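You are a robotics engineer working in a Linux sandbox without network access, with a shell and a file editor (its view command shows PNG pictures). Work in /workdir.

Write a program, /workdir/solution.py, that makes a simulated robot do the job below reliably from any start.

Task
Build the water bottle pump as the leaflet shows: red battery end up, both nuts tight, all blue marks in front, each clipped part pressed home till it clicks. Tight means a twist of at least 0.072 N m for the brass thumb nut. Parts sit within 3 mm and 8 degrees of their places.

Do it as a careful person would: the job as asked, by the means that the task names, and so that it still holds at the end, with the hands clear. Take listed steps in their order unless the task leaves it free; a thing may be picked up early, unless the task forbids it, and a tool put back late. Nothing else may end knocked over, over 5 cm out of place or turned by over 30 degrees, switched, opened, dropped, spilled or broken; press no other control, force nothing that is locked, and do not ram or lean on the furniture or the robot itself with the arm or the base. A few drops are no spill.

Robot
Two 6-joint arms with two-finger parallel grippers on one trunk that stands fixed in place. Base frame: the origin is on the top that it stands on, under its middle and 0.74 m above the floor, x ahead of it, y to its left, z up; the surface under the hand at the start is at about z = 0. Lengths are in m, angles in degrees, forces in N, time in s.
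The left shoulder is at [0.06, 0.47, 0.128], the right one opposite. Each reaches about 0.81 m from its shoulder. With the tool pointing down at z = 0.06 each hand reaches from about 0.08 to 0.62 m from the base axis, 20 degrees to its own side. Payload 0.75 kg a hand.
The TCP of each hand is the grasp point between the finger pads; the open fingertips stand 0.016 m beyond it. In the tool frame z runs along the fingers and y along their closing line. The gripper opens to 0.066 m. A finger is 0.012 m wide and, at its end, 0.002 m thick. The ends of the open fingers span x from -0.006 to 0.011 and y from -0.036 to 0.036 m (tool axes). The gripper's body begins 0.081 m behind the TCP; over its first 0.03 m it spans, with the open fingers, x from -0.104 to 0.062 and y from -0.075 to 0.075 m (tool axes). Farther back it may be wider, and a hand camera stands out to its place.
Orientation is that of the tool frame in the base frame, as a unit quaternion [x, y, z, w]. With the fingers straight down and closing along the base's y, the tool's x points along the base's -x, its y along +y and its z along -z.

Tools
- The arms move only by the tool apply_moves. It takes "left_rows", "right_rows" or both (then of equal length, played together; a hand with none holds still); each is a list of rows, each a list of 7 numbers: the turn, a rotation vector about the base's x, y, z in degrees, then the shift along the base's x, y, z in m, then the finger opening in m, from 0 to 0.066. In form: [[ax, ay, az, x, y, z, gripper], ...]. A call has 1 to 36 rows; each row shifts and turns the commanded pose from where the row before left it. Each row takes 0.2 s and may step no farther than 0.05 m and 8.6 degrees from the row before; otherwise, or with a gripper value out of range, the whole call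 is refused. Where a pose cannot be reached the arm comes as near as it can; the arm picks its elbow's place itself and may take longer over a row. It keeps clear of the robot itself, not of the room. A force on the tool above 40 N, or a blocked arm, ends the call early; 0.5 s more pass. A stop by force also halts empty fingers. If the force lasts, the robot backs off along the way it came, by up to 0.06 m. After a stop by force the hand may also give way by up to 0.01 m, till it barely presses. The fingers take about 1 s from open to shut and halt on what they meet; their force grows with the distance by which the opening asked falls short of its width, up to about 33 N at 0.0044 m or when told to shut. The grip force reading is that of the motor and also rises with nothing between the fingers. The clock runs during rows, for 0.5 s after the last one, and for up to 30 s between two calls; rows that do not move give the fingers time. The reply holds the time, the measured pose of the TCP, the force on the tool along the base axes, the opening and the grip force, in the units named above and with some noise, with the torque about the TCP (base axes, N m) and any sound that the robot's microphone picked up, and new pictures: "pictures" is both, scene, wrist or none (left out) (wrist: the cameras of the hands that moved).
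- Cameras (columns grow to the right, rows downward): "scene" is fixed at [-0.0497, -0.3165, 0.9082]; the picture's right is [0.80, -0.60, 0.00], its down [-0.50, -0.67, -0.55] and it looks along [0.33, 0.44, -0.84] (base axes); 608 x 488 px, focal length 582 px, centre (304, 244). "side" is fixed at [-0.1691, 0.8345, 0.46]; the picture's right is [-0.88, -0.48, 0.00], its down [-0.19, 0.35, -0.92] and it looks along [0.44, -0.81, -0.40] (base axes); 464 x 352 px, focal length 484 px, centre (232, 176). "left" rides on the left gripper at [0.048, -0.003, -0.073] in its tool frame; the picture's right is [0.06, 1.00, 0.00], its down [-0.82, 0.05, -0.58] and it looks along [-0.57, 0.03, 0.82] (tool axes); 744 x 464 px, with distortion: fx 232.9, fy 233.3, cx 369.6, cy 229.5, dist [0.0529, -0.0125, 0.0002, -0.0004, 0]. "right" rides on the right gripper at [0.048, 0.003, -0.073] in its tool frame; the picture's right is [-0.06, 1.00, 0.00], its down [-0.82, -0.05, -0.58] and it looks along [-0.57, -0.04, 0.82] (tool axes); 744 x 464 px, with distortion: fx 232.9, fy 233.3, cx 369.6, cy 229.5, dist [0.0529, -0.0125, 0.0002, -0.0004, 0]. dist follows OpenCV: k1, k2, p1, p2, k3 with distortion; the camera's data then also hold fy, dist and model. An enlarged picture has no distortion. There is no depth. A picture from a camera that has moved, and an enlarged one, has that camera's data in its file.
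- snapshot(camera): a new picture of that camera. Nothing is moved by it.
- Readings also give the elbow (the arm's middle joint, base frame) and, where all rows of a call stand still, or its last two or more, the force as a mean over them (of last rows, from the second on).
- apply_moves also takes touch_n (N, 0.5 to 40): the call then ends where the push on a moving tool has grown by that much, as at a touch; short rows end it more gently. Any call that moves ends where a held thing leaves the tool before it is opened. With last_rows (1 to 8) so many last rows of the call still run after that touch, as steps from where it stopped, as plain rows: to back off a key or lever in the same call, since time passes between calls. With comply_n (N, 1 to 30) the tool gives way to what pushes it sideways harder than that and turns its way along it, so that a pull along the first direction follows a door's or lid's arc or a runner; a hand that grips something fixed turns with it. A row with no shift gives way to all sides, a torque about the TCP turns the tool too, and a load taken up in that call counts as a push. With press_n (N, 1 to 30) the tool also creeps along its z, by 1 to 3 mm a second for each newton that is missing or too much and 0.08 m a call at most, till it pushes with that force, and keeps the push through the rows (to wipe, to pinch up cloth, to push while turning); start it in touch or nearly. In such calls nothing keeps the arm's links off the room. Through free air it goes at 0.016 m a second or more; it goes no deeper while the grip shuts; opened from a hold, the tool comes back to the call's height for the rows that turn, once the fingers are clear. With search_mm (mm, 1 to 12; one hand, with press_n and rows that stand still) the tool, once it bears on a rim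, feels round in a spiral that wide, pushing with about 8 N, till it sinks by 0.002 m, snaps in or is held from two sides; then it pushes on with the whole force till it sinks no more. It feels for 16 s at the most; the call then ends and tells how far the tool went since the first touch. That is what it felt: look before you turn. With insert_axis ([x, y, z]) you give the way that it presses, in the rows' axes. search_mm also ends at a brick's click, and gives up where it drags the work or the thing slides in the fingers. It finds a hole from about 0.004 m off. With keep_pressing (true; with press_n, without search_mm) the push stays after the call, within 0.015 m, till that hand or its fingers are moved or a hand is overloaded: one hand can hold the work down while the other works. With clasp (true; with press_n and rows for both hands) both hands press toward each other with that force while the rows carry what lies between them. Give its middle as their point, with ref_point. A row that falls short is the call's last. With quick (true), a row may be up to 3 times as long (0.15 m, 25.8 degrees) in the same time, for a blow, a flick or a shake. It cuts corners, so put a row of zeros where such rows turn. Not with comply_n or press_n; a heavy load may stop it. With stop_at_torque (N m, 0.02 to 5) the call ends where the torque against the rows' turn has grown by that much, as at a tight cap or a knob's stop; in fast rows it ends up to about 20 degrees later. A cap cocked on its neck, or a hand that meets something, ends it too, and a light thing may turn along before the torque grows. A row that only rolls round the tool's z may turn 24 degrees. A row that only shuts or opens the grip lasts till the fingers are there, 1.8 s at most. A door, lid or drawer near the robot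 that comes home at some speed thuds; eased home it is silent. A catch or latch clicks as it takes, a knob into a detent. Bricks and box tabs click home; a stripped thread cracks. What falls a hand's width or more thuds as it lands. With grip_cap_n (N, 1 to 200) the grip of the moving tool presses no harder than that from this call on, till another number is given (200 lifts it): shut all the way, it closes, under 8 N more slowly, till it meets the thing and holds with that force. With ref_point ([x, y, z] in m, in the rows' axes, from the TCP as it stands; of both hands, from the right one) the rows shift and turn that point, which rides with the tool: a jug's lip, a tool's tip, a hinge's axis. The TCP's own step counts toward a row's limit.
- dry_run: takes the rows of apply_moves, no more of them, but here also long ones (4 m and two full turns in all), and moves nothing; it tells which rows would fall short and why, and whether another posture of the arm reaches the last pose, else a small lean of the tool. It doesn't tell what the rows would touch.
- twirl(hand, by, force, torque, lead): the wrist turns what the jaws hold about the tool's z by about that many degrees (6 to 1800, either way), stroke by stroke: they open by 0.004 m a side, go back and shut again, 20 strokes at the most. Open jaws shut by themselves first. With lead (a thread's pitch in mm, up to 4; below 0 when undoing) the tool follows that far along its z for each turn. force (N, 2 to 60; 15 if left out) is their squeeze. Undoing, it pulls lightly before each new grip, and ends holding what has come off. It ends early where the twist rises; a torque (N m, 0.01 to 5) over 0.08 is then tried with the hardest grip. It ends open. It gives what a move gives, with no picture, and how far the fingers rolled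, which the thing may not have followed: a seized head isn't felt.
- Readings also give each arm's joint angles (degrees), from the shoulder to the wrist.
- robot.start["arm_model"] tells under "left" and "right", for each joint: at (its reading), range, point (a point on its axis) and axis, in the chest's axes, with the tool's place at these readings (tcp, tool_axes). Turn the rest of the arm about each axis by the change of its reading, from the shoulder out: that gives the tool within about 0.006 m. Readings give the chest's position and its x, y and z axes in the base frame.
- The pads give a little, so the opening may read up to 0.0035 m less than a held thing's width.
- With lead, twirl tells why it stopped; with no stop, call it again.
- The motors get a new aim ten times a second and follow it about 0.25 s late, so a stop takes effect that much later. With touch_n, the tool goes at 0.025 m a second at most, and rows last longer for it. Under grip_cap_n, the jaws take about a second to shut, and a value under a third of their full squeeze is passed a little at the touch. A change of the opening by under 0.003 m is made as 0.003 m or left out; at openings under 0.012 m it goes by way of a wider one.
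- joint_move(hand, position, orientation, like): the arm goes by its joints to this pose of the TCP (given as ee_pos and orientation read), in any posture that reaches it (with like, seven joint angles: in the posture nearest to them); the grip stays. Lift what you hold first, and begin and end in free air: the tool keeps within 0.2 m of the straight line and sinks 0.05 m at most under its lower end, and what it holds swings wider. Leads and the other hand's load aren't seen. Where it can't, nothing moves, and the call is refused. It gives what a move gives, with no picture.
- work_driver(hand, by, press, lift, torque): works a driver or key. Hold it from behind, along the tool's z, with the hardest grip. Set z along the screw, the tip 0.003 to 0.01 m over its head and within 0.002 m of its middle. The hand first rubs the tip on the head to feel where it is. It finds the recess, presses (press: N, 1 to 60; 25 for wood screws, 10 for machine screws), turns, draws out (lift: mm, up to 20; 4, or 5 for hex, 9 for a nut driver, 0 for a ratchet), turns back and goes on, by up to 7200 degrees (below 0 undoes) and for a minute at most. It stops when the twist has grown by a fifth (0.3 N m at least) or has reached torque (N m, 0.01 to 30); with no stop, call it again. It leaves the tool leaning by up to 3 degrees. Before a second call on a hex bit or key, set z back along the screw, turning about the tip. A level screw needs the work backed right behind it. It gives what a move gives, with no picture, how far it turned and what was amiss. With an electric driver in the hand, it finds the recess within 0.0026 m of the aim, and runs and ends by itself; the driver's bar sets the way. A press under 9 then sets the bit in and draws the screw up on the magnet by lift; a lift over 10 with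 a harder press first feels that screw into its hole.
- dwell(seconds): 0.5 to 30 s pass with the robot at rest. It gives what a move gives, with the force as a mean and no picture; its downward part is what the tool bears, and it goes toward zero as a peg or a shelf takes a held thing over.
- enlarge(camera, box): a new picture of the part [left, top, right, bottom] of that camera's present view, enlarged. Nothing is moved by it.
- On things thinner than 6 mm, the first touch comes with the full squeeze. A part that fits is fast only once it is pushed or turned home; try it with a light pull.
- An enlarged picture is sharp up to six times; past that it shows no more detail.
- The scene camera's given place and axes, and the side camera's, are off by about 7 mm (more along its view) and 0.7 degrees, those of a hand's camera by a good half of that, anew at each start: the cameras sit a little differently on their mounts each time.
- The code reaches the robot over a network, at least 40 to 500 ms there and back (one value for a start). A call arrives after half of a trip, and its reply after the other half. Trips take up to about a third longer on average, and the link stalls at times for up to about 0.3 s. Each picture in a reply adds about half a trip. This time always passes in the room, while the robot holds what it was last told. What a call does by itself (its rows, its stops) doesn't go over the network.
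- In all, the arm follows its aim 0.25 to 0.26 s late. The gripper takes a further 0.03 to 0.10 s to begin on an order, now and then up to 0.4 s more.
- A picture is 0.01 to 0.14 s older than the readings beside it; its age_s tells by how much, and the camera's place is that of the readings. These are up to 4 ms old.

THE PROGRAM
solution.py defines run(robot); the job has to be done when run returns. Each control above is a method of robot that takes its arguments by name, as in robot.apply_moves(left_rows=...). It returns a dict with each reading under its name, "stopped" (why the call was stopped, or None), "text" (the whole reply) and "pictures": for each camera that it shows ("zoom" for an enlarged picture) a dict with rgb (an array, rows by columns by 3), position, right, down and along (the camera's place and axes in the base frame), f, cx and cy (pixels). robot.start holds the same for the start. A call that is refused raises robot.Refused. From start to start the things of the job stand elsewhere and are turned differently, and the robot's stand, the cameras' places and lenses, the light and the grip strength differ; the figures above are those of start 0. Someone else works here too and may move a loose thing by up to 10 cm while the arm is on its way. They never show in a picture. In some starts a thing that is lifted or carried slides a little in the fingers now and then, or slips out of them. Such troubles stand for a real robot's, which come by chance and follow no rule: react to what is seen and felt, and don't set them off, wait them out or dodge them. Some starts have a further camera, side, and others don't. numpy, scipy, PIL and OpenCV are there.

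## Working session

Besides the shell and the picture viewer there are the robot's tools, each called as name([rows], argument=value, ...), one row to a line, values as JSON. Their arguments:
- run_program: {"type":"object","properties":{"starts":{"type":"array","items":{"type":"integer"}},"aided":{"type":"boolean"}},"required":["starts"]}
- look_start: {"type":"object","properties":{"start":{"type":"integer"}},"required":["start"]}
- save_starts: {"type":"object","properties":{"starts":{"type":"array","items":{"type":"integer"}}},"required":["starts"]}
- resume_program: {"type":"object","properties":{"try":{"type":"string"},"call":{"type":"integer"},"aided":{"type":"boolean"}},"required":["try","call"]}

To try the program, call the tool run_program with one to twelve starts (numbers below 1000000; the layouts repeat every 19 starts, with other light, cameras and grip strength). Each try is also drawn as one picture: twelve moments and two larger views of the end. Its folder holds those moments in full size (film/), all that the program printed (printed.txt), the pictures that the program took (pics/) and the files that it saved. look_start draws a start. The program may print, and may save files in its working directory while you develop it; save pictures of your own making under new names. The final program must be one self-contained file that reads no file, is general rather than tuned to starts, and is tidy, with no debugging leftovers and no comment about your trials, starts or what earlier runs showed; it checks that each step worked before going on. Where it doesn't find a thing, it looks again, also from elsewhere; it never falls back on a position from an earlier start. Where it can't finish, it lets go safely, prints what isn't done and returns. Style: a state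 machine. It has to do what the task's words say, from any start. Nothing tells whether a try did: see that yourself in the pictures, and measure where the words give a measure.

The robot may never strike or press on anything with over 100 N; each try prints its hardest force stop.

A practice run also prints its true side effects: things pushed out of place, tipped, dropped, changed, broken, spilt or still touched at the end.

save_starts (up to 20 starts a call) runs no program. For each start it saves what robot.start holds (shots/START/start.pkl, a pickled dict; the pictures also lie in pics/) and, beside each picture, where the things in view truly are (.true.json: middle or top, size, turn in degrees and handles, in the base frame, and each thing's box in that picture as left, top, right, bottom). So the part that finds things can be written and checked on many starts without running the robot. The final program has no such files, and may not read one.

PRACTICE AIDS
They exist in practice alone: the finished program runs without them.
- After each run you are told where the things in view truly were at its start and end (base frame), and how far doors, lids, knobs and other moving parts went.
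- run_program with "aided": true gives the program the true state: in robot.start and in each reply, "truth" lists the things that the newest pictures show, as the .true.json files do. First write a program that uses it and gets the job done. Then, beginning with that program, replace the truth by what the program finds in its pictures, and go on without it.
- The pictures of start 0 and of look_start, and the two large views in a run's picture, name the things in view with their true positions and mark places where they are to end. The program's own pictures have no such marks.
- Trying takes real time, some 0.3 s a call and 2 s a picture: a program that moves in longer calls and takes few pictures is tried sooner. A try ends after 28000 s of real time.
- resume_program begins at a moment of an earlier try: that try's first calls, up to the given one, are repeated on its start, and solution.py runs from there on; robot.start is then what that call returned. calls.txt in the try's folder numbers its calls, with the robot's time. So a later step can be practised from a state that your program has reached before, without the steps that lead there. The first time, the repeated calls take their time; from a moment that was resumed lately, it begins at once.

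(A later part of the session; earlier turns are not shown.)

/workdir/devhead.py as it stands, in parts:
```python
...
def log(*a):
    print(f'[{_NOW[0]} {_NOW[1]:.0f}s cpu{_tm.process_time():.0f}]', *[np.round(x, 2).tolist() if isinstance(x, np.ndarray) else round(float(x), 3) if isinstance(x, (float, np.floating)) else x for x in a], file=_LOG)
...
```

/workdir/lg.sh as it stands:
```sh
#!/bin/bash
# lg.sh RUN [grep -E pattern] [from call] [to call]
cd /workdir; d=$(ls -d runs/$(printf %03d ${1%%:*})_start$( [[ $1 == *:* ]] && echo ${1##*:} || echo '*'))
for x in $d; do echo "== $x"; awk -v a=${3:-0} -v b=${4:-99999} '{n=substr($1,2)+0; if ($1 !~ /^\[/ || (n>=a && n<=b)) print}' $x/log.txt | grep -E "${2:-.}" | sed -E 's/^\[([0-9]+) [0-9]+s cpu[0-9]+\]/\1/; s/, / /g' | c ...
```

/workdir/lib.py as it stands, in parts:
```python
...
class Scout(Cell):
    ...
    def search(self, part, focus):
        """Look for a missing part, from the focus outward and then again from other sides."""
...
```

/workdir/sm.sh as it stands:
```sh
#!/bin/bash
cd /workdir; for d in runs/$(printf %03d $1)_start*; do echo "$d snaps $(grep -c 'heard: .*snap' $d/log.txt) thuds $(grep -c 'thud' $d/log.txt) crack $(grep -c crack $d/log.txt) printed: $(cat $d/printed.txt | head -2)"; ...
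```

run_program(starts=[187,188,83,84,126,127,128,129,190,191,192,206])

```text
start 187: the program ran to its end; ended at 1922 s after 1006 calls; force stops 0; side effects: none; picture: runs/059_start187/film.png
truly, at the start (base frame, m): red valve middle [0.362, 0.17, 0.017], turned -103.0 degrees; blue battery middle [0.291, 0.173, 0.042], turned 65.0 degrees; white spacer middle [0.31, 0.25, 0.043], turned -90.0 degrees; white spacer middle [0.31, 0.31, 0.043], turned -90.0 degrees; green circuit board middle [0.395, 0.25, 0.027], turned -90.0 degrees; blue lamp ring middle [0.35, -0.227, 0.012], turned -68.0 degrees; pump head middle [0.14, 0.346, 0.011], turned -77.0 degrees; pump motor middle [0.271, 0.116, 0.021], turned 1.0 degrees; brass thumb nut middle [0.264, -0.018, 0.014], turned 3.0 degrees; brass thumb nut middle [0.26, -0.098, 0.014], turned 44.0 degrees; black pump shell middle [0.444, 0.083, 0.038], turned 77.0 degrees; grey pump lid middle [0.32, -0.05, 0.022], turned -90.0 degrees; silver key middle [0.265, -0.136, 0.017], turned -27.0 degrees; steel spout middle [0.469, -0.097, 0.011], turned -99.0 degrees; tea towel middle [0.291, 0.532, 0.02], its own corners [[0.404, 0.457, 0.029], [0.404, 0.606, 0.005], [0.19, 0.606, 0.005], [0.182, 0.461, 0.024]], 25% lying open; white towel tub middle [0.293, 0.53, 0.025], turned -90.0 degrees
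truly, at the end (base frame, m): red valve middle [0.345, 0.096, 0.057], turned 139.0 degrees; blue battery middle [0.345, 0.07, 0.082], turned -162.0 degrees; white spacer middle [0.345, 0.12, 0.082], turned 42.0 degrees; white spacer middle [0.345, 0.051, 0.082], turned -156.0 degrees; green circuit board middle [0.345, 0.085, 0.121], turned -92.0 degrees; blue lamp ring middle [0.344, 0.07, 0.153], turned 64.0 degrees; pump head middle [0.345, 0.096, 0.066], turned -61.0 degrees; pump motor middle [0.345, 0.096, 0.092], turned 92.0 degrees; brass thumb nut middle [0.346, 0.119, 0.123], turned -53.0 degrees; black pump shell middle [0.345, 0.085, 0.09], turned -93.0 degrees; grey pump lid middle [0.345, 0.085, 0.145], turned -92.0 degrees; silver key middle [0.345, 0.069, 0.16], turned 59.0 degrees; steel spout middle [0.347, 0.144, 0.177], turned -91.0 degrees; tea towel middle [0.291, 0.532, 0.02], its own corners [[0.404, 0.457, 0.029], [0.404, 0.606, 0.005], [0.19, 0.606, 0.005], [0.182, 0.461, 0.024]], 25% lying open; white towel tub middle [0.293, 0.53, 0.025], turned -90.0 degrees; teal vegetable brush middle [0.287, 0.736, 0.012], turned -178.0 degrees

start 188: the program ran to its end; ended at 1696 s after 910 calls; force stops 0; side effects: none; picture: runs/059_start188/film.png
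truly, at the start (base frame, m): red valve middle [0.446, 0.244, 0.017], turned -175.0 degrees; blue battery middle [0.298, 0.159, 0.042], turned -98.0 degrees; white spacer middle [0.31, 0.2, 0.043], turned -90.0 degrees; white spacer middle [0.31, 0.26, 0.043], turned -90.0 degrees; green circuit board middle [0.395, 0.2, 0.027], turned -90.0 degrees; blue lamp ring middle [0.352, -0.251, 0.013], turned 2.0 degrees; pump head middle [0.364, 0.333, 0.02], turned 57.0 degrees; pump motor middle [0.247, 0.32, 0.021], turned 52.0 degrees; brass thumb nut middle [0.24, -0.065, 0.014], turned -90.0 degrees; brass thumb nut middle [0.24, -0.12, 0.014], turned -90.0 degrees; black pump shell middle [0.448, 0.023, 0.038], turned -126.0 degrees; grey pump lid middle [0.319, -0.087, 0.022], turned 31.0 degrees; silver key middle [0.314, -0.191, 0.017], turned 34.0 degrees; steel spout middle [0.435, -0.09, 0.016], turned -151.0 degrees; pump base middle [0.345, 0.035, 0.067], turned -90.0 degrees; pump parts board middle [0.325, 0.035, 0.026], turned -90.0 degrees
truly, at the end (base frame, m): red valve middle [0.346, 0.046, 0.057], turned 95.0 degrees; blue battery middle [0.345, 0.02, 0.082], turned -122.0 degrees; white spacer middle [0.344, 0.002, 0.082], turned -9.0 degrees; white spacer middle [0.345, 0.07, 0.082], turned -153.0 degrees; green circuit board middle [0.344, 0.036, 0.121], turned -91.0 degrees; blue lamp ring middle [0.344, 0.02, 0.153], turned -58.0 degrees; pump head middle [0.345, 0.047, 0.066], turned 173.0 degrees; pump motor middle [0.345, 0.047, 0.092], turned 80.0 degrees; brass thumb nut middle [0.346, 0.07, 0.123], turned -179.0 degrees; brass thumb nut middle [0.345, 0.002, 0.123], turned -107.0 degrees; black pump shell middle [0.345, 0.036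, 0.09], turned -92.0 degrees; grey pump lid middle [0.345, 0.036, 0.145], turned -91.0 degrees; silver key middle [0.345, 0.02, 0.16], turned -29.0 degrees; steel spout middle [0.346, 0.095, 0.177], turned -91.0 degrees; tea towel middle [0.291, 0.482, 0.02], its own corners [[0.404, 0.407, 0.029], [0.404, 0.556, 0.005], [0.19, 0.556, 0.005], [0.182, 0.411, 0.024]], 25% lying open; white towel tub middle [0.293, 0.48, 0.025], turned -90.0 degrees

start 83: the program ran to its end; ended at 1800 s after 988 calls; force stops 0; side effects: none; picture: runs/059_start83/film.png
truly, at the start (base frame, m): red valve middle [0.404, 0.315, 0.017], turned 127.0 degrees; blue battery middle [0.29, 0.137, 0.042], turned -116.0 degrees; white spacer middle [0.31, 0.25, 0.043], turned -90.0 degrees; white spacer middle [0.31, 0.31, 0.043], turned -90.0 degrees; green circuit board middle [0.395, 0.25, 0.027], turned -90.0 degrees; blue lamp ring middle [0.323, -0.301, 0.004], turned 163.0 degrees; pump head middle [0.244, 0.074, 0.02], turned -178.0 degrees; pump motor middle [0.259, 0.244, 0.021], turned -21.0 degrees; brass thumb nut middle [0.24, -0.015, 0.014], turned -90.0 degrees; brass thumb nut middle [0.224, -0.076, 0.014], turned -135.0 degrees; black pump shell middle [0.456, 0.117, 0.038], turned -76.0 degrees; grey pump lid middle [0.32, -0.05, 0.022], turned -90.0 degrees; silver key middle [0.198, -0.15, 0.017], turned -23.0 degrees; steel spout middle [0.468, -0.162, 0.01], turned -102.0 degrees; pump base middle [0.345, 0.085, 0.067], turned -90.0 degrees; pump parts board middle [0.325, 0.085, 0.026], turned -90.0 degrees
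truly, at the end (base frame, m): red valve middle [0.345, 0.096, 0.057], turned 112.0 degrees; blue battery middle [0.345, 0.07, 0.082], turned -165.0 degrees; white spacer middle [0.345, 0.12, 0.082], turned -131.0 degrees; white spacer middle [0.344, 0.052, 0.082], turned -146.0 degrees; green circuit board middle [0.344, 0.086, 0.121], turned -91.0 degrees; blue lamp ring middle [0.345, 0.07, 0.153], turned 52.0 degrees; pump head middle [0.345, 0.097, 0.066], turned 90.0 degrees; pump motor middle [0.345, 0.097, 0.092], turned 78.0 degrees; black pump shell middle [0.345, 0.086, 0.09], turned -91.0 degrees; grey pump lid middle [0.345, 0.086, 0.145], turned -91.0 degrees; silver key middle [0.345, 0.07, 0.16], turned -33.0 degrees; steel spout middle [0.347, 0.145, 0.177], turned -92.0 degrees; tea towel middle [0.291, 0.532, 0.02], its own corners [[0.404, 0.457, 0.029], [0.404, 0.606, 0.005], [0.19, 0.606, 0.005], [0.182, 0.461, 0.024]], 25% lying open; white towel tub middle [0.293, 0.53, 0.025], turned -90.0 degrees; teal vegetable brush middle [0.287, 0.736, 0.012], turned -178.0 degrees; green staff t-shirt middle [0.588, 0.398, 0.048], its own corners (two of the hem, then the upper outer ends) [[0.682, 0.406, 0.008], [0.578, 0.379, 0.006], [0.668, 0.527, 0.016], [0.657, 0.338, 0.005]], the middle of its top edge [0.477, 0.43, 0.008], 12% lying open

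start 84: the program ran to its end; ended at 1832 s after 959 calls; force stops 0; side effects: none; picture: runs/059_start84/film.png
truly, at the start (base frame, m): red valve middle [0.338, 0.347, 0.017], turned 169.0 degrees; blue battery middle [0.31, 0.185, 0.042], turned -90.0 degrees; white spacer middle [0.31, 0.25, 0.043], turned -90.0 degrees; white spacer middle [0.31, 0.31, 0.043], turned -90.0 degrees; green circuit board middle [0.395, 0.25, 0.027], turned -90.0 degrees; blue lamp ring middle [0.329, -0.284, 0.004], turned -116.0 degrees; pump head middle [0.212, 0.357, 0.02], turned -80.0 degrees; pump motor middle [0.263, 0.163, 0.021], turned 134.0 degrees; brass thumb nut middle [0.24, -0.015, 0.014], turned -90.0 degrees; brass thumb nut middle [0.229, -0.092, 0.014], turned -170.0 degrees; black pump shell middle [0.442, 0.078, 0.038], turned 85.0 degrees; grey pump lid middle [0.32, -0.05, 0.022], turned -90.0 degrees; silver key middle [0.199, -0.136, 0.017], turned 47.0 degrees; steel spout middle [0.442, -0.095, 0.016], turned -150.0 degrees; green staff t-shirt middle [0.588, 0.398, 0.048], its own corners (two of the hem, then the upper outer ends) [[0.682, 0.406, 0.008], [0.578, 0.378, 0.006], [0.668, 0.527, 0.016], [0.657, 0.338, 0.005]], the middle of its top edge [0.477, 0.43, 0.008], 12% lying open; grey laundry tub middle [0.58, 0.42, 0.043], turned -90.0 degrees
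truly, at the end (base frame, m): red valve middle [0.345, 0.096, 0.058], turned 48.0 degrees; blue battery middle [0.345, 0.07, 0.082], turned -135.0 degrees; white spacer middle [0.345, 0.118, 0.082], turned 47.0 degrees; white spacer middle [0.344, 0.051, 0.082], turned -158.0 degrees; green circuit board middle [0.345, 0.084, 0.121], turned -91.0 degrees; blue lamp ring middle [0.344, 0.069, 0.153], turned -164.0 degrees; pump head middle [0.345, 0.096, 0.066], turned 41.0 degrees; pump motor middle [0.345, 0.096, 0.092], turned 76.0 degrees; brass thumb nut middle [0.345, 0.119, 0.123], turned -10.0 degrees; brass thumb nut middle [0.345, 0.051, 0.123], turned -177.0 degrees; black pump shell middle [0.345, 0.085, 0.09], turned -92.0 degrees; grey pump lid middle [0.345, 0.085, 0.145], turned -91.0 degrees; silver key middle [0.345, 0.069, 0.16], turned 144.0 degrees; steel spout middle [0.346, 0.144, 0.177], turned -91.0 degrees; tea towel middle [0.291, 0.532, 0.02], its own corners [[0.404, 0.457, 0.029], [0.404, 0.606, 0.005], [0.19, 0.606, 0.005], [0.182, 0.461, 0.024]], 25% lying open; white towel tub middle [0.293, 0.53, 0.025], turned -90.0 degrees

start 126: the program ran to its end; ended at 1723 s after 977 calls; force stops 0; side effects: none; picture: runs/059_start126/film.png
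truly, at the start (base frame, m): red valve middle [0.278, 0.197, 0.017], turned -72.0 degrees; blue battery middle [0.31, 0.135, 0.042], turned -90.0 degrees; white spacer middle [0.31, 0.2, 0.043], turned -90.0 degrees; white spacer middle [0.31, 0.26, 0.043], turned -90.0 degrees; green circuit board middle [0.395, 0.2, 0.027], turned -90.0 degrees; blue lamp ring middle [0.118, -0.203, 0.004], turned -168.0 degrees; pump head middle [0.163, 0.354, 0.013], turned -127.0 degrees; pump motor middle [0.208, 0.133, 0.021], turned -57.0 degrees; brass thumb nut middle [0.24, -0.065, 0.014], turned -90.0 degrees; brass thumb nut middle [0.24, -0.12, 0.014], turned -90.0 degrees; black pump shell middle [0.433, -0.13, 0.038], turned -178.0 degrees; grey pump lid middle [0.32, -0.1, 0.022], turned -90.0 degrees; silver key middle [0.321, -0.291, 0.008], turned -176.0 degrees; steel spout middle [0.385, -0.215, 0.016], turned -171.0 degrees; pump base middle [0.345, 0.035, 0.067], turned -90.0 degrees; pump parts board middle [0.325, 0.035, 0.026], turned -90.0 degrees
truly, at the end (base frame, m): red valve middle [0.345, 0.045, 0.057], turned 7.0 degrees; blue battery middle [0.345, 0.02, 0.082], turned 170.0 degrees; white spacer middle [0.345, 0.068, 0.082], turned 56.0 degrees; white spacer middle [0.345, 0.001, 0.082], turned -42.0 degrees; green circuit board middle [0.345, 0.034, 0.121], turned -89.0 degrees; blue lamp ring middle [0.347, 0.019, 0.153], turned 60.0 degrees; pump head middle [0.345, 0.046, 0.066], turned -59.0 degrees; pump motor middle [0.345, 0.046, 0.092], turned 66.0 degrees; brass thumb nut middle [0.346, 0.001, 0.123], turned 136.0 degrees; brass thumb nut middle [0.344, 0.069, 0.123], turned 80.0 degrees; black pump shell middle [0.345, 0.035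, 0.09], turned -89.0 degrees; grey pump lid middle [0.345, 0.035, 0.145], turned -88.0 degrees; silver key middle [0.346, 0.019, 0.16], turned -55.0 degrees; steel spout middle [0.343, 0.094, 0.177], turned -88.0 degrees; tea towel middle [0.291, 0.482, 0.02], its own corners [[0.404, 0.407, 0.029], [0.404, 0.556, 0.005], [0.19, 0.556, 0.005], [0.182, 0.411, 0.024]], 25% lying open; white towel tub middle [0.293, 0.48, 0.025], turned -90.0 degrees

start 127: the program ran to its end; ended at 2049 s after 1044 calls; force stops 0; side effects: none; picture: runs/059_start127/film.png
truly, at the start (base frame, m): red valve middle [0.253, 0.326, 0.017], turned -168.0 degrees; blue battery middle [0.291, 0.198, 0.042], turned 102.0 degrees; white spacer middle [0.31, 0.25, 0.043], turned -90.0 degrees; white spacer middle [0.31, 0.31, 0.043], turned -90.0 degrees; green circuit board middle [0.395, 0.25, 0.027], turned -90.0 degrees; blue lamp ring middle [0.349, -0.128, 0.013], turned -88.0 degrees; pump head middle [0.386, 0.337, 0.02], turned 35.0 degrees; pump motor middle [0.366, 0.175, 0.021], turned 150.0 degrees; brass thumb nut middle [0.269, -0.031, 0.014], turned 159.0 degrees; brass thumb nut middle [0.251, -0.122, 0.014], turned -123.0 degrees; black pump shell middle [0.436, -0.029, 0.038], turned -178.0 degrees; grey pump lid middle [0.32, -0.05, 0.022], turned -90.0 degrees; silver key middle [0.196, -0.155, 0.017], turned -171.0 degrees; steel spout middle [0.395, -0.165, 0.038], turned -90.0 degrees; tea towel middle [0.291, 0.532, 0.02], its own corners [[0.404, 0.457, 0.029], [0.404, 0.606, 0.005], [0.19, 0.606, 0.005], [0.182, 0.461, 0.024]], 25% lying open; white towel tub middle [0.293, 0.53, 0.025], turned -90.0 degrees
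truly, at the end (base frame, m): red valve middle [0.345, 0.096, 0.058], turned -122.0 degrees; blue battery middle [0.345, 0.069, 0.082], turned -131.0 degrees; white spacer middle [0.344, 0.05, 0.083], turned -144.0 degrees; white spacer middle [0.345, 0.118, 0.082], turned 21.0 degrees; green circuit board middle [0.344, 0.085, 0.122], turned -91.0 degrees; blue lamp ring middle [0.345, 0.068, 0.153], turned -131.0 degrees; pump head middle [0.345, 0.096, 0.066], turned 142.0 degrees; pump motor middle [0.345, 0.096, 0.092], turned 129.0 degrees; brass thumb nut middle [0.345, 0.119, 0.123], turned -75.0 degrees; brass thumb nut middle [0.345, 0.051, 0.123], turned 110.0 degrees; black pump shell middle [0.345, 0.085, 0.09], turned -91.0 degrees; grey pump lid middle [0.345, 0.085, 0.145], turned -91.0 degrees; silver key middle [0.345, 0.069, 0.16], turned -71.0 degrees; steel spout middle [0.342, 0.144, 0.177], turned -85.0 degrees; tea towel middle [0.291, 0.532, 0.02], its own corners [[0.404, 0.457, 0.029], [0.404, 0.606, 0.005], [0.19, 0.606, 0.005], [0.182, 0.461, 0.024]], 25% lying open; white towel tub middle [0.293, 0.53, 0.025], turned -90.0 degrees

start 128: the program ran to its end; ended at 1925 s after 1083 calls; force stops 0; side effects: none; picture: runs/059_start128/film.png
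truly, at the start (base frame, m): red valve middle [0.25, 0.023, 0.017], turned -121.0 degrees; blue battery middle [0.31, 0.185, 0.042], turned -90.0 degrees; white spacer middle [0.31, 0.25, 0.043], turned -90.0 degrees; white spacer middle [0.31, 0.31, 0.043], turned -90.0 degrees; green circuit board middle [0.395, 0.25, 0.027], turned -90.0 degrees; blue lamp ring middle [0.271, -0.158, 0.013], turned -169.0 degrees; pump head middle [0.254, 0.287, 0.02], turned 23.0 degrees; pump motor middle [0.274, 0.091, 0.021], turned -155.0 degrees; brass thumb nut middle [0.24, -0.015, 0.014], turned -90.0 degrees; brass thumb nut middle [0.246, -0.109, 0.014], turned 174.0 degrees; black pump shell middle [0.414, -0.025, 0.038], turned 82.0 degrees; grey pump lid middle [0.32, -0.05, 0.022], turned -90.0 degrees; silver key middle [0.14, -0.152, 0.008], turned -67.0 degrees; steel spout middle [0.439, -0.14, 0.014], turned 134.0 degrees; pump base middle [0.345, 0.085, 0.067], turned -90.0 degrees; pump parts board middle [0.325, 0.085, 0.026], turned -90.0 degrees
truly, at the end (base frame, m): red valve middle [0.345, 0.096, 0.057], turned -14.0 degrees; blue battery middle [0.345, 0.07, 0.082], turned -18.0 degrees; white spacer middle [0.345, 0.119, 0.082], turned 51.0 degrees; white spacer middle [0.345, 0.051, 0.082], turned -157.0 degrees; green circuit board middle [0.344, 0.084, 0.121], turned -90.0 degrees; blue lamp ring middle [0.347, 0.069, 0.153], turned -52.0 degrees; pump head middle [0.345, 0.096, 0.066], turned 168.0 degrees; pump motor middle [0.345, 0.096, 0.092], turned 130.0 degrees; brass thumb nut middle [0.345, 0.119, 0.123], turned 156.0 degrees; brass thumb nut middle [0.345, 0.051, 0.123], turned 79.0 degrees; black pump shell middle [0.345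, 0.085, 0.09], turned -88.0 degrees; grey pump lid middle [0.345, 0.085, 0.145], turned -89.0 degrees; silver key middle [0.346, 0.069, 0.16], turned -51.0 degrees; steel spout middle [0.344, 0.144, 0.177], turned -89.0 degrees; tea towel middle [0.291, 0.532, 0.02], its own corners [[0.404, 0.457, 0.029], [0.404, 0.606, 0.005], [0.19, 0.606, 0.005], [0.182, 0.461, 0.024]], 25% lying open; white towel tub middle [0.293, 0.53, 0.025], turned -90.0 degrees

start 129: the program ran to its end; ended at 2144 s after 1105 calls; force stops 0; side effects: none; picture: runs/059_start129/film.png
truly, at the start (base frame, m): red valve middle [0.294, 0.128, 0.017], turned -22.0 degrees; blue battery middle [0.31, 0.185, 0.042], turned -90.0 degrees; white spacer middle [0.31, 0.25, 0.043], turned -90.0 degrees; white spacer middle [0.31, 0.31, 0.043], turned -90.0 degrees; green circuit board middle [0.395, 0.25, 0.027], turned -90.0 degrees; blue lamp ring middle [0.344, -0.238, 0.009], turned 163.0 degrees; pump head middle [0.177, 0.267, 0.015], turned -84.0 degrees; pump motor middle [0.202, 0.203, 0.021], turned 27.0 degrees; brass thumb nut middle [0.256, -0.041, 0.014], turned -76.0 degrees; brass thumb nut middle [0.247, -0.082, 0.014], turned -60.0 degrees; black pump shell middle [0.381, -0.158, 0.056], turned 177.0 degrees; grey pump lid middle [0.169, -0.069, 0.018], turned 88.0 degrees; silver key middle [0.256, -0.166, 0.016], turned -174.0 degrees; steel spout middle [0.416, 0.094, 0.016], turned 120.0 degrees; pump base middle [0.345, 0.085, 0.067], turned -90.0 degrees; pump parts board middle [0.325, 0.085, 0.026], turned -90.0 degrees
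truly, at the end (base frame, m): red valve middle [0.345, 0.096, 0.058], turned -94.0 degrees; blue battery middle [0.346, 0.07, 0.082], turned -138.0 degrees; white spacer middle [0.344, 0.119, 0.082], turned 40.0 degrees; white spacer middle [0.346, 0.051, 0.082], turned -153.0 degrees; green circuit board middle [0.345, 0.085, 0.121], turned -89.0 degrees; blue lamp ring middle [0.345, 0.07, 0.153], turned -2.0 degrees; pump head middle [0.345, 0.096, 0.066], turned -22.0 degrees; pump motor middle [0.345, 0.096, 0.092], turned 116.0 degrees; brass thumb nut middle [0.346, 0.051, 0.123], turned -43.0 degrees; brass thumb nut middle [0.344, 0.119, 0.123], turned -153.0 degrees; black pump shell middle [0.345, 0.085, 0.09], turned -89.0 degrees; grey pump lid middle [0.345, 0.085, 0.145], turned -88.0 degrees; silver key middle [0.346, 0.069, 0.16], turned -128.0 degrees; steel spout middle [0.343, 0.144, 0.177], turned -87.0 degrees; tea towel middle [0.291, 0.532, 0.02], its own corners [[0.404, 0.457, 0.029], [0.404, 0.606, 0.005], [0.19, 0.606, 0.005], [0.182, 0.461, 0.024]], 25% lying open; white towel tub middle [0.293, 0.53, 0.025], turned -90.0 degrees

start 190: the program ran to its end; ended at 1810 s after 959 calls; force stops 0; side effects: none; picture: runs/059_start190/film.png
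truly, at the start (base frame, m): red valve middle [0.343, 0.182, 0.017], turned -21.0 degrees; blue battery middle [0.297, 0.214, 0.042], turned 35.0 degrees; white spacer middle [0.31, 0.25, 0.043], turned -90.0 degrees; white spacer middle [0.31, 0.31, 0.043], turned -90.0 degrees; green circuit board middle [0.395, 0.25, 0.027], turned -90.0 degrees; blue lamp ring middle [0.327, -0.161, 0.013], turned -132.0 degrees; pump head middle [0.277, 0.409, 0.016], turned -47.0 degrees; pump motor middle [0.408, 0.337, 0.021], turned -145.0 degrees; brass thumb nut middle [0.24, -0.015, 0.014], turned -90.0 degrees; brass thumb nut middle [0.24, -0.07, 0.014], turned -90.0 degrees; black pump shell middle [0.437, -0.036, 0.038], turned 108.0 degrees; grey pump lid middle [0.312, -0.068, 0.022], turned -74.0 degrees; silver key middle [0.165, -0.171, 0.008], turned 10.0 degrees; steel spout middle [0.461, -0.191, 0.013], turned -1.0 degrees; tea towel middle [0.291, 0.532, 0.02], its own corners [[0.404, 0.457, 0.029], [0.404, 0.606, 0.005], [0.19, 0.606, 0.005], [0.182, 0.461, 0.024]], 25% lying open; pump base middle [0.345, 0.085, 0.067], turned -90.0 degrees
truly, at the end (base frame, m): red valve middle [0.346, 0.096, 0.057], turned -155.0 degrees; blue battery middle [0.345, 0.069, 0.082], turned -167.0 degrees; white spacer middle [0.345, 0.05, 0.082], turned -133.0 degrees; white spacer middle [0.346, 0.119, 0.082], turned -152.0 degrees; green circuit board middle [0.345, 0.084, 0.121], turned -91.0 degrees; blue lamp ring middle [0.346, 0.069, 0.153], turned -161.0 degrees; pump head middle [0.345, 0.096, 0.066], turned 132.0 degrees; pump motor middle [0.345, 0.096, 0.092], turned 5.0 degrees; brass thumb nut middle [0.345, 0.051, 0.123], turned -39.0 degrees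; brass thumb nut middle [0.346, 0.119, 0.123], turned -111.0 degrees; black pump shell middle [0.345, 0.085, 0.09], turned -90.0 degrees; grey pump lid middle [0.345, 0.085, 0.145], turned -89.0 degrees; silver key middle [0.345, 0.069, 0.16], turned -140.0 degrees; steel spout middle [0.346, 0.144, 0.177], turned -92.0 degrees; tea towel middle [0.291, 0.532, 0.02], its own corners [[0.404, 0.457, 0.029], [0.404, 0.606, 0.005], [0.19, 0.606, 0.005], [0.182, 0.461, 0.024]], 25% lying open; white towel tub middle [0.293, 0.53, 0.025], turned -90.0 degrees

start 191: the program ran to its end; ended at 1684 s after 958 calls; force stops 0; side effects: none; picture: runs/059_start191/film.png
truly, at the start (base frame, m): red valve middle [0.258, 0.033, 0.017], turned 173.0 degrees; blue battery middle [0.3, 0.205, 0.042], turned 109.0 degrees; white spacer middle [0.31, 0.25, 0.043], turned -90.0 degrees; white spacer middle [0.31, 0.31, 0.043], turned -90.0 degrees; green circuit board middle [0.395, 0.25, 0.027], turned -90.0 degrees; blue lamp ring middle [0.354, -0.236, 0.009], turned 103.0 degrees; pump head middle [0.203, 0.235, 0.02], turned -34.0 degrees; pump motor middle [0.422, 0.345, 0.021], turned -33.0 degrees; brass thumb nut middle [0.269, -0.051, 0.014], turned 146.0 degrees; brass thumb nut middle [0.256, -0.093, 0.014], turned -54.0 degrees; black pump shell middle [0.453, 0.046, 0.038], turned 82.0 degrees; grey pump lid middle [0.32, -0.05, 0.022], turned -90.0 degrees; silver key middle [0.279, -0.147, 0.017], turned -37.0 degrees; steel spout middle [0.465, -0.122, 0.013], turned -98.0 degrees; pump base middle [0.345, 0.085, 0.067], turned -90.0 degrees; pump parts board middle [0.325, 0.085, 0.026], turned -90.0 degrees
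truly, at the end (base frame, m): red valve middle [0.345, 0.095, 0.057], turned -83.0 degrees; blue battery middle [0.345, 0.069, 0.082], turned 72.0 degrees; white spacer middle [0.345, 0.051, 0.082], turned -137.0 degrees; white spacer middle [0.345, 0.118, 0.082], turned 29.0 degrees; green circuit board middle [0.344, 0.084, 0.121], turned -90.0 degrees; blue lamp ring middle [0.345, 0.069, 0.153], turned -77.0 degrees; pump head middle [0.345, 0.096, 0.066], turned 116.0 degrees; pump motor middle [0.345, 0.096, 0.092], turned 84.0 degrees; brass thumb nut middle [0.345, 0.051, 0.123], turned -37.0 degrees; brass thumb nut middle [0.345, 0.119, 0.123], turned 177.0 degrees; black pump shell middle [0.345, 0.085, 0.09], turned -90.0 degrees; grey pump lid middle [0.345, 0.085, 0.145], turned -90.0 degrees; silver key middle [0.345, 0.069, 0.16], turned -144.0 degrees; steel spout middle [0.344, 0.144, 0.177], turned -89.0 degrees; tea towel middle [0.291, 0.532, 0.02], its own corners [[0.404, 0.457, 0.029], [0.404, 0.606, 0.005], [0.19, 0.606, 0.005], [0.182, 0.461, 0.024]], 25% lying open; white towel tub middle [0.293, 0.53, 0.025], turned -90.0 degrees

start 192: the program ran to its end; ended at 1854 s after 984 calls; force stops 0; side effects: none; picture: runs/059_start192/film.png
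truly, at the start (base frame, m): red valve middle [0.284, 0.089, 0.017], turned -16.0 degrees; blue battery middle [0.296, 0.21, 0.042], turned -47.0 degrees; white spacer middle [0.31, 0.25, 0.043], turned -90.0 degrees; white spacer middle [0.31, 0.31, 0.043], turned -90.0 degrees; green circuit board middle [0.395, 0.25, 0.027], turned -90.0 degrees; blue lamp ring middle [0.352, -0.177, 0.013], turned 150.0 degrees; pump head middle [0.253, 0.183, 0.02], turned 93.0 degrees; pump motor middle [0.231, 0.431, 0.012], turned -140.0 degrees; brass thumb nut middle [0.24, -0.015, 0.014], turned -90.0 degrees; brass thumb nut middle [0.238, -0.114, 0.014], turned -102.0 degrees; black pump shell middle [0.447, -0.019, 0.038], turned -28.0 degrees; grey pump lid middle [0.32, -0.05, 0.022], turned -90.0 degrees; silver key middle [0.167, -0.127, 0.008], turned 61.0 degrees; steel spout middle [0.469, -0.115, 0.011], turned 142.0 degrees; pump base middle [0.345, 0.085, 0.067], turned -90.0 degrees; green staff t-shirt middle [0.588, 0.398, 0.048], its own corners (two of the hem, then the upper outer ends) [[0.682, 0.406, 0.008], [0.578, 0.378, 0.006], [0.668, 0.527, 0.016], [0.657, 0.338, 0.005]], the middle of its top edge [0.477, 0.43, 0.008], 12% lying open
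truly, at the end (base frame, m): red valve middle [0.346, 0.096, 0.057], turned 75.0 degrees; blue battery middle [0.345, 0.069, 0.082], turned -53.0 degrees; white spacer middle [0.346, 0.119, 0.082], turned -136.0 degrees; white spacer middle [0.345, 0.051, 0.082], turned -156.0 degrees; green circuit board middle [0.345, 0.085, 0.121], turned -91.0 degrees; blue lamp ring middle [0.346, 0.069, 0.153], turned -55.0 degrees; pump head middle [0.345, 0.096, 0.066], turned -118.0 degrees; pump motor middle [0.345, 0.096, 0.092], turned -136.0 degrees; brass thumb nut middle [0.345, 0.119, 0.123], turned -6.0 degrees; brass thumb nut middle [0.346, 0.051, 0.123], turned -40.0 degrees; black pump shell middle [0.346, 0.085, 0.09], turned -91.0 degrees; grey pump lid middle [0.346, 0.085, 0.145], turned -90.0 degrees; silver key middle [0.345, 0.069, 0.16], turned 85.0 degrees; steel spout middle [0.346, 0.144, 0.177], turned -90.0 degrees; tea towel middle [0.291, 0.532, 0.02], its own corners [[0.404, 0.457, 0.029], [0.404, 0.606, 0.005], [0.19, 0.606, 0.005], [0.182, 0.461, 0.024]], 25% lying open; white towel tub middle [0.293, 0.53, 0.025], turned -90.0 degrees

start 206: the program ran to its end; ended at 2046 s after 1016 calls; force stops 0; side effects: none; picture: runs/059_start206/film.png
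truly, at the start (base frame, m): red valve middle [0.362, 0.17, 0.017], turned -103.0 degrees; blue battery middle [0.291, 0.173, 0.042], turned 65.0 degrees; white spacer middle [0.31, 0.25, 0.043], turned -90.0 degrees; white spacer middle [0.31, 0.31, 0.043], turned -90.0 degrees; green circuit board middle [0.395, 0.25, 0.027], turned -90.0 degrees; blue lamp ring middle [0.35, -0.227, 0.012], turned -68.0 degrees; pump head middle [0.14, 0.346, 0.011], turned -77.0 degrees; pump motor middle [0.271, 0.116, 0.021], turned 1.0 degrees; brass thumb nut middle [0.264, -0.018, 0.014], turned 3.0 degrees; brass thumb nut middle [0.26, -0.098, 0.014], turned 44.0 degrees; black pump shell middle [0.444, 0.083, 0.038], turned 77.0 degrees; grey pump lid middle [0.32, -0.05, 0.022], turned -90.0 degrees; silver key middle [0.265, -0.136, 0.017], turned -27.0 degrees; steel spout middle [0.469, -0.097, 0.011], turned -99.0 degrees; pump base middle [0.345, 0.085, 0.067], turned -90.0 degrees; pump parts board middle [0.325, 0.085, 0.026], turned -90.0 degrees
truly, at the end (base frame, m): red valve middle [0.345, 0.096, 0.057], turned 140.0 degrees; blue battery middle [0.345, 0.07, 0.082], turned -161.0 degrees; white spacer middle [0.345, 0.119, 0.082], turned -135.0 degrees; white spacer middle [0.345, 0.052, 0.082], turned -161.0 degrees; green circuit board middle [0.345, 0.084, 0.121], turned -91.0 degrees; blue lamp ring middle [0.346, 0.069, 0.153], turned 124.0 degrees; pump head middle [0.345, 0.096, 0.066], turned 160.0 degrees; pump motor middle [0.345, 0.096, 0.092], turned -80.0 degrees; brass thumb nut middle [0.345, 0.119, 0.123], turned 72.0 degrees; brass thumb nut middle [0.345, 0.051, 0.123], turned -129.0 degrees; black pump shell middle [0.345,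 0.085, 0.09], turned -93.0 degrees; grey pump lid middle [0.345, 0.085, 0.145], turned -92.0 degrees; silver key middle [0.345, 0.069, 0.16], turned 60.0 degrees; steel spout middle [0.348, 0.144, 0.177], turned -93.0 degrees; tea towel middle [0.291, 0.532, 0.02], its own corners [[0.404, 0.457, 0.029], [0.404, 0.606, 0.005], [0.19, 0.606, 0.005], [0.182, 0.461, 0.024]], 25% lying open; white towel tub middle [0.293, 0.53, 0.025], turned -90.0 degrees
```

```bash
cd /workdir; ./sm.sh 59 2>&1 | cut -c1-200 | head -60; cat runs/059_*/printed.txt | head; grep -h "swung" runs/059_*/log.txt; python3 - <<'EOF'
import glob,re,collections
import numpy as np
S=collections.defaultdict(list)
for d in sorted(glob.glob('runs/059_*')):
    L=open(d+'/log.txt').read().splitlines()
    for i,l in enumerate(L):
        m=re.search(r'(glance|last look) (\w+) (\S+) (\d+)',l)
        if m:
            if 'has been moved' in L[i+1] or float(m.group(3))<0.33: print(d[5:],l[:150])
            elif m.group(1)=='glance': S[m.group(2)].append(float(m.group(3)))
for k in S: print(k,len(S[k]),np.percentile(S[k],[0,5,50]).round(2))
EOF
grep -h "RESULT nut" runs/059_start83/log.txt runs/059_start187/log.txt; grep -c "tighten" runs/059_start83/log.txt
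```

```text
runs/059_start126 snaps 6 thuds 0 crack 0 printed: 
   238 TROUBLE the motor was not where it was expected
   255 TROUBLE stopped in row 4 (left hand): the held thing left the tool; the commanded pose is now the measured one
   662 TROUBLE the right hand has met something
runs/059_start127 snaps 6 thuds 0 crack 0 printed: 
   220 TROUBLE the motor has been moved
   229 TROUBLE the motor was not where it was expected
runs/059_start128 snaps 6 thuds 0 crack 0 printed: 
   136 TROUBLE stopped in row 4 (left hand): the held thing left the tool; the commanded pose is now the measured one
   255 TROUBLE the motor was not where it was expected
runs/059_start129 snaps 6 thuds 4 crack 0 printed: 
   579 TROUBLE the shell was not where it was expected
   600 TROUBLE the fingers missed the shell
   618 TROUBLE the fingers missed the shell
   638 TROUBLE the shell has slipped out of the fingers
   660 TROUBLE the shell was not where it was expected
   672 TROUBLE the shell was not where it was expected
runs/059_start187 snaps 6 thuds 0 crack 0 printed: 
runs/059_start188 snaps 6 thuds 0 crack 0 printed: 
runs/059_start190 snaps 6 thuds 0 crack 0 printed: 
   229 TROUBLE stopped in row 5 (left hand): the held thing left the tool; the commanded pose is now the measured one
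   764 TROUBLE stopped in row 4 (right hand): the held thing left the tool; the commanded pose is now the measured one
runs/059_start191 snaps 6 thuds 0 crack 0 printed: 
   422 TROUBLE the nut was not where it was expected
runs/059_start192 snaps 6 thuds 0 crack 0 printed: 
   236 TROUBLE the left arm has fallen short
   568 TROUBLE the nut was not where it was expected
runs/059_start206 snaps 6 thuds 0 crack 0 printed: 
   283 TROUBLE the motor was not where it was expected
runs/059_start83 snaps 6 thuds 0 crack 0 printed: 
runs/059_start84 snaps 6 thuds 0 crack 0 printed: 
   749 TROUBLE the left hand has met something
[859 1512s cpu114] swung 0.534 [1.56, 6.31, 8.03, -0.05, 0.16, -0.16]
059_start127 [220 475s cpu44] glance motor 0.022 162 [-0.07, 0.04, 0.03, -0.14, 0.5, -0.76]
valve 16 [0.58 0.69 0.79]
battery 13 [0.7  0.7  0.74]
head 17 [0.63 0.64 0.7 ]
motor 28 [0.42 0.44 0.54]
spacer 24 [0.58 0.58 0.64]
circuit 12 [0.63 0.64 0.67]
nut 29 [0.58 0.6  0.64]
shell 74 [0.4  0.53 0.65]
lid 15 [0.63 0.64 0.65]
spout 41 [0.37 0.4  0.53]
ring 18 [0.62 0.67 0.76]
key 13 [0.45 0.45 0.52]
[454 779s cpu59] RESULT nut 0.365 [-2.12, 3.96, -0.01, -0.33, -0.84, 4.56]
[551 996s cpu65] RESULT nut 0.417 [0.29, 1.67, -0.0, -1.27, -0.42, 5.14]
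[484 907s cpu67] RESULT nut 0.453 [-0.18, -0.1, 0.01, 0.62, 0.17, 4.19]
[597 1132s cpu75] RESULT nut 0.454 [-0.33, 1.34, 0.0, -0.97, -0.14, 4.94]
26
```

```bash
cd /workdir && grep -l swung runs/059_*/log.txt; f=$(grep -l swung runs/059_*/log.txt); grep -A14 -B3 swung $f | grep -v "approach\|sink" | cut -c1-170; grep -E "RESULT spout|swivel" $f| cut -c1-170; echo; W=200 ./lg.sh 59:129 "" 565 700 | grep -v "approach\|sink\|STATE" | head -70; grep -E "tighten|stroke" runs/059_start83/log.txt | cut -c1-120 | tail -8
```

```text
runs/059_start126/log.txt
[853 1500s cpu112] hold spout [1.0, 0.88, 0.84, 0.59] 0.551 109 [-0.14, 2.95, -0.33, -0.02, 0.05, -0.45] 13.6
[853 1500s cpu112] STATE carrying spout 
[853 1500s cpu112] plan spout 1.64 held r(24,1 t54@102 x@-91 p93 c0 o7.0) l(24,4 t40@-90 x@-172 p0 c0.0 o7.0) l(33,7 t0@0 x@-90 p0 c0.0 o3.0)
[859 1512s cpu114] swung 0.534 [1.56, 6.31, 8.03, -0.05, 0.16, -0.16]
[859 1512s cpu114] gauge spout [1.0, 0.97, 0.82, 0.57] 0.332 426 [-11.73, -1.78, 0.85, -0.39, 0.26, 0.21] 13.6
[861 1516s cpu114] glance spout 0.603 189 [0.37, 0.23, 0.19, -0.22, -0.28, 0.07]
[863 1518s cpu114] last look spout 0.607 188 [0.35, 0.21, 0.17, -0.03, -0.27, 0.15]
[869 1525s cpu114] gripped 5.8 6.9 33.0
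[872 1527s cpu114] hold spout [1.0, 0.78, 0.83, 0.59] 0.615 107 [0.48, 2.21, -0.2, 0.23, 0.26, 0.0] 5.8
[872 1527s cpu114] STATE carrying spout 
[872 1527s cpu115] plan spout 0.089 held l(33,6 t3@100 x@-90 p3 c0 o3.0)
[888 1554s cpu116] swivel -0.093 [1.33, 1.4, 1.35, 1.5, 1.72, 1.45, 1.4, 1.34, 1.32]
[899 1573s cpu118] RESULT spout 0.667 [0.43, 0.75, 0.35, -0.53, 0.23, -0.26]

== runs/059_start129
565   tighten -56.965 0.08 0.08 13.3
566   tighten -42.823 0.1 0.08 13.3
567   tighten -29.065 0.12 0.08 13.3
568   tighten -15.113 0.09 0.08 12.6
569   tighten -1.069 0.23 0.08 12.6
570   tighten 12.638 0.31 0.08 12.6
570   stroke 12.638 [0.45 1.58 -1.03] [-2.0 2.6 0.7] [-0.1 0.01 0.31] 12.6 
577 fits [0.09 0.26 0.21]
577 inspect shell 0.256 [-25.85 -22.01 -11.44] [390.08 -205.33 27.92] [0.97 -0.22 0.03]
579 identify shell 0.442 1 0.852 [393.73 -187.43 13.61]
579 identified shell
579 TROUBLE the shell was not where it was expected
580    > dwell {'seconds': 0.5} None []
581    > dwell {'seconds': 0.5} None []
585 fits [0.17 0.12 0.2 0.68]
585 inspect shell 0.685 [0.72 0.58 18.24] [384.55 -231.68 42.8] [0.94 0.18 -0.28]
589 fits [0.66 0.2 0.22]
589 inspect shell 0.664 [0.08 -0.08 0.02] [384.63 -231.76 42.83] [0.94 0.17 -0.28]
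589 mark 1.0 0.97
589 plan shell 3.226 r(33,-28 t61@85 x@-117 p46 c0.6 o7.0) r(18,10 t46@120 x@120 p46 c0.6 o7.0) l(14,8 t0@0 x@-150 p0 c0.0 o4.5) l(35,8 t0@0 x@89 p0 c0.0 o3.0)
591 glance shell 0.595 211 [0.41 -0.03 0.14 -0.08 0.42 1.13]
593 last look shell 0.614 204 [0.42 -0.06 0.13 0.03 0.27 1.02]
598 gripped 0.0 5.0 21.4
600 TROUBLE the fingers missed the shell
601    > dwell {'seconds': 0.5} None []
602    > dwell {'seconds': 0.5} None []
607 fits [0.5 0.19 0.25]
607 inspect shell 0.504 [3.35 2.04 0.12] [388.12 -229.38 43.64] [-0.92 -0.25 -0.29]
607 mark 1.0 0.961
607 plan shell 3.803 r(33,-27 t62@86 x@-126 p46 c0.6 o7.0) r(18,10 t46@120 x@120 p46 c0.6 o7.0) l(14,8 t0@0 x@-150 p0 c0.0 o4.5) l(35,8 t0@0 x@89 p0 c0.0 o3.0)
609 glance shell 0.496 208 [0.07 -0.31 -0.55 0.31 0.34 0.28]
611 last look shell 0.515 204 [0.15 -0.26 -0.55 0.23 0.4 0.39]
616 gripped 0.0 5.0 24.3
618 TROUBLE the fingers missed the shell
619    > dwell {'seconds': 0.5} None []
620    > dwell {'seconds': 0.5} None []
625 fits [0.56 0.18 0.25]
625 inspect shell 0.558 [5.01 1.79 -0.32] [393.0 -227.04 43.53] [-0.91 -0.29 -0.29]
625 mark 1.0 0.968
625 plan shell 4.265 r(33,-27 t63@85 x@-133 p46 c0.6 o7.0) r(18,10 t46@120 x@120 p46 c0.6 o7.0) l(14,8 t0@0 x@-150 p0 c0.0 o4.5) l(35,8 t0@0 x@89 p0 c0.0 o3.0)
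627 glance shell 0.395 206 [-0.02 -0.04 -0.13 0.06 0.36 0.31]
629 last look shell 0.455 199 [0.01 -0.08 -0.16 0.05 0.5 0.1]
634 gripped 1.7 5.0 31.0
636 hold shell [1.0 1.07 2.12 0.92] 0.544 113 [-3.17 -15.6 -1.1 -17.07 4.41 -16.17] 1.7
636 plan shell 1.699 held r(29,4 t62@103 x@97 p62 c0 o7.0) l(25,4 t0@0 x@-170 p0 c0.0 o4.5) l(35,8 t0@0 x@89 p0 c0.0 o3.0)
638 TROUBLE the shell has slipped out of the fingers
639    > dwell {'seconds': 0.5} None []
640    > dwell {'seconds': 1.2} None []
652 identify shell 0.412 1 0.801 [437.19 -355.95 37.35]
652 identified shell
656 fits [0.06 0.12 0.1]
656 inspect shell 0.12 [21.61 -31.12 18.73] [413.67 -376.71 46.91] [-0.06 -0.04 1.0]
660 identify shell 0.404 1 0.916 [442.86 -314.65 28.31]
660 identified shell
660 TROUBLE the shell was not where it was expected
661    > dwell {'seconds': 0.5} None []
662    > dwell {'seconds': 0.5} None []
663    > apply_moves {} None ["right joints allow a turn about the tool's z of: [120.0 -220.0]" 'heard: thud']
668 fits [0.07 0.2 0.15]
668 inspect shell 0.201 [0.42 16.82 -7.02] [480.42 -326.86 23.72] [1.0 -0.02 -0.08]
670 identify shell 0.287 1 0.727 [421.83 -247.6 18.22]
670 identify shell 0.285 1 0.731 [421.44 -249.29 23.64]
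670 identify shell 0.242 1 0.761 [418.85 -239.92 37.93]
672 identify shell 0.302 1 0.96 [416.94 -192.69 28.43]
672 identify shell 0.645 1 0.999 [462.1 -279.36 26.74]
672 identified shell
672 TROUBLE the shell was not where it was expected
673    > dwell {'seconds': 0.5} None []
674    > dwell {'seconds': 0.5} None []
[593 1100s cpu65]   tighten -70.744 0.11 0.05 13.3
[594 1101s cpu65]   tighten -56.607 0.04 0.05 13.3
[595 1102s cpu65]   tighten -42.591 0.08 0.05 13.3
[596 1103s cpu65]   tighten -28.693 0.15 0.05 13.3
[597 1104s cpu65]   tighten -14.817 0.11 0.05 12.9
[598 1104s cpu65]   tighten -1.149 0.23 0.05 12.6
[599 1105s cpu65]   tighten 13.124 0.27 0.05 12.6
[599 1105s cpu65]   stroke 13.124 [-0.3, -1.31, -1.56] [-1.0, -0.3, 0.2] [-0.05, -0.02, 0.27] 12.6 
```

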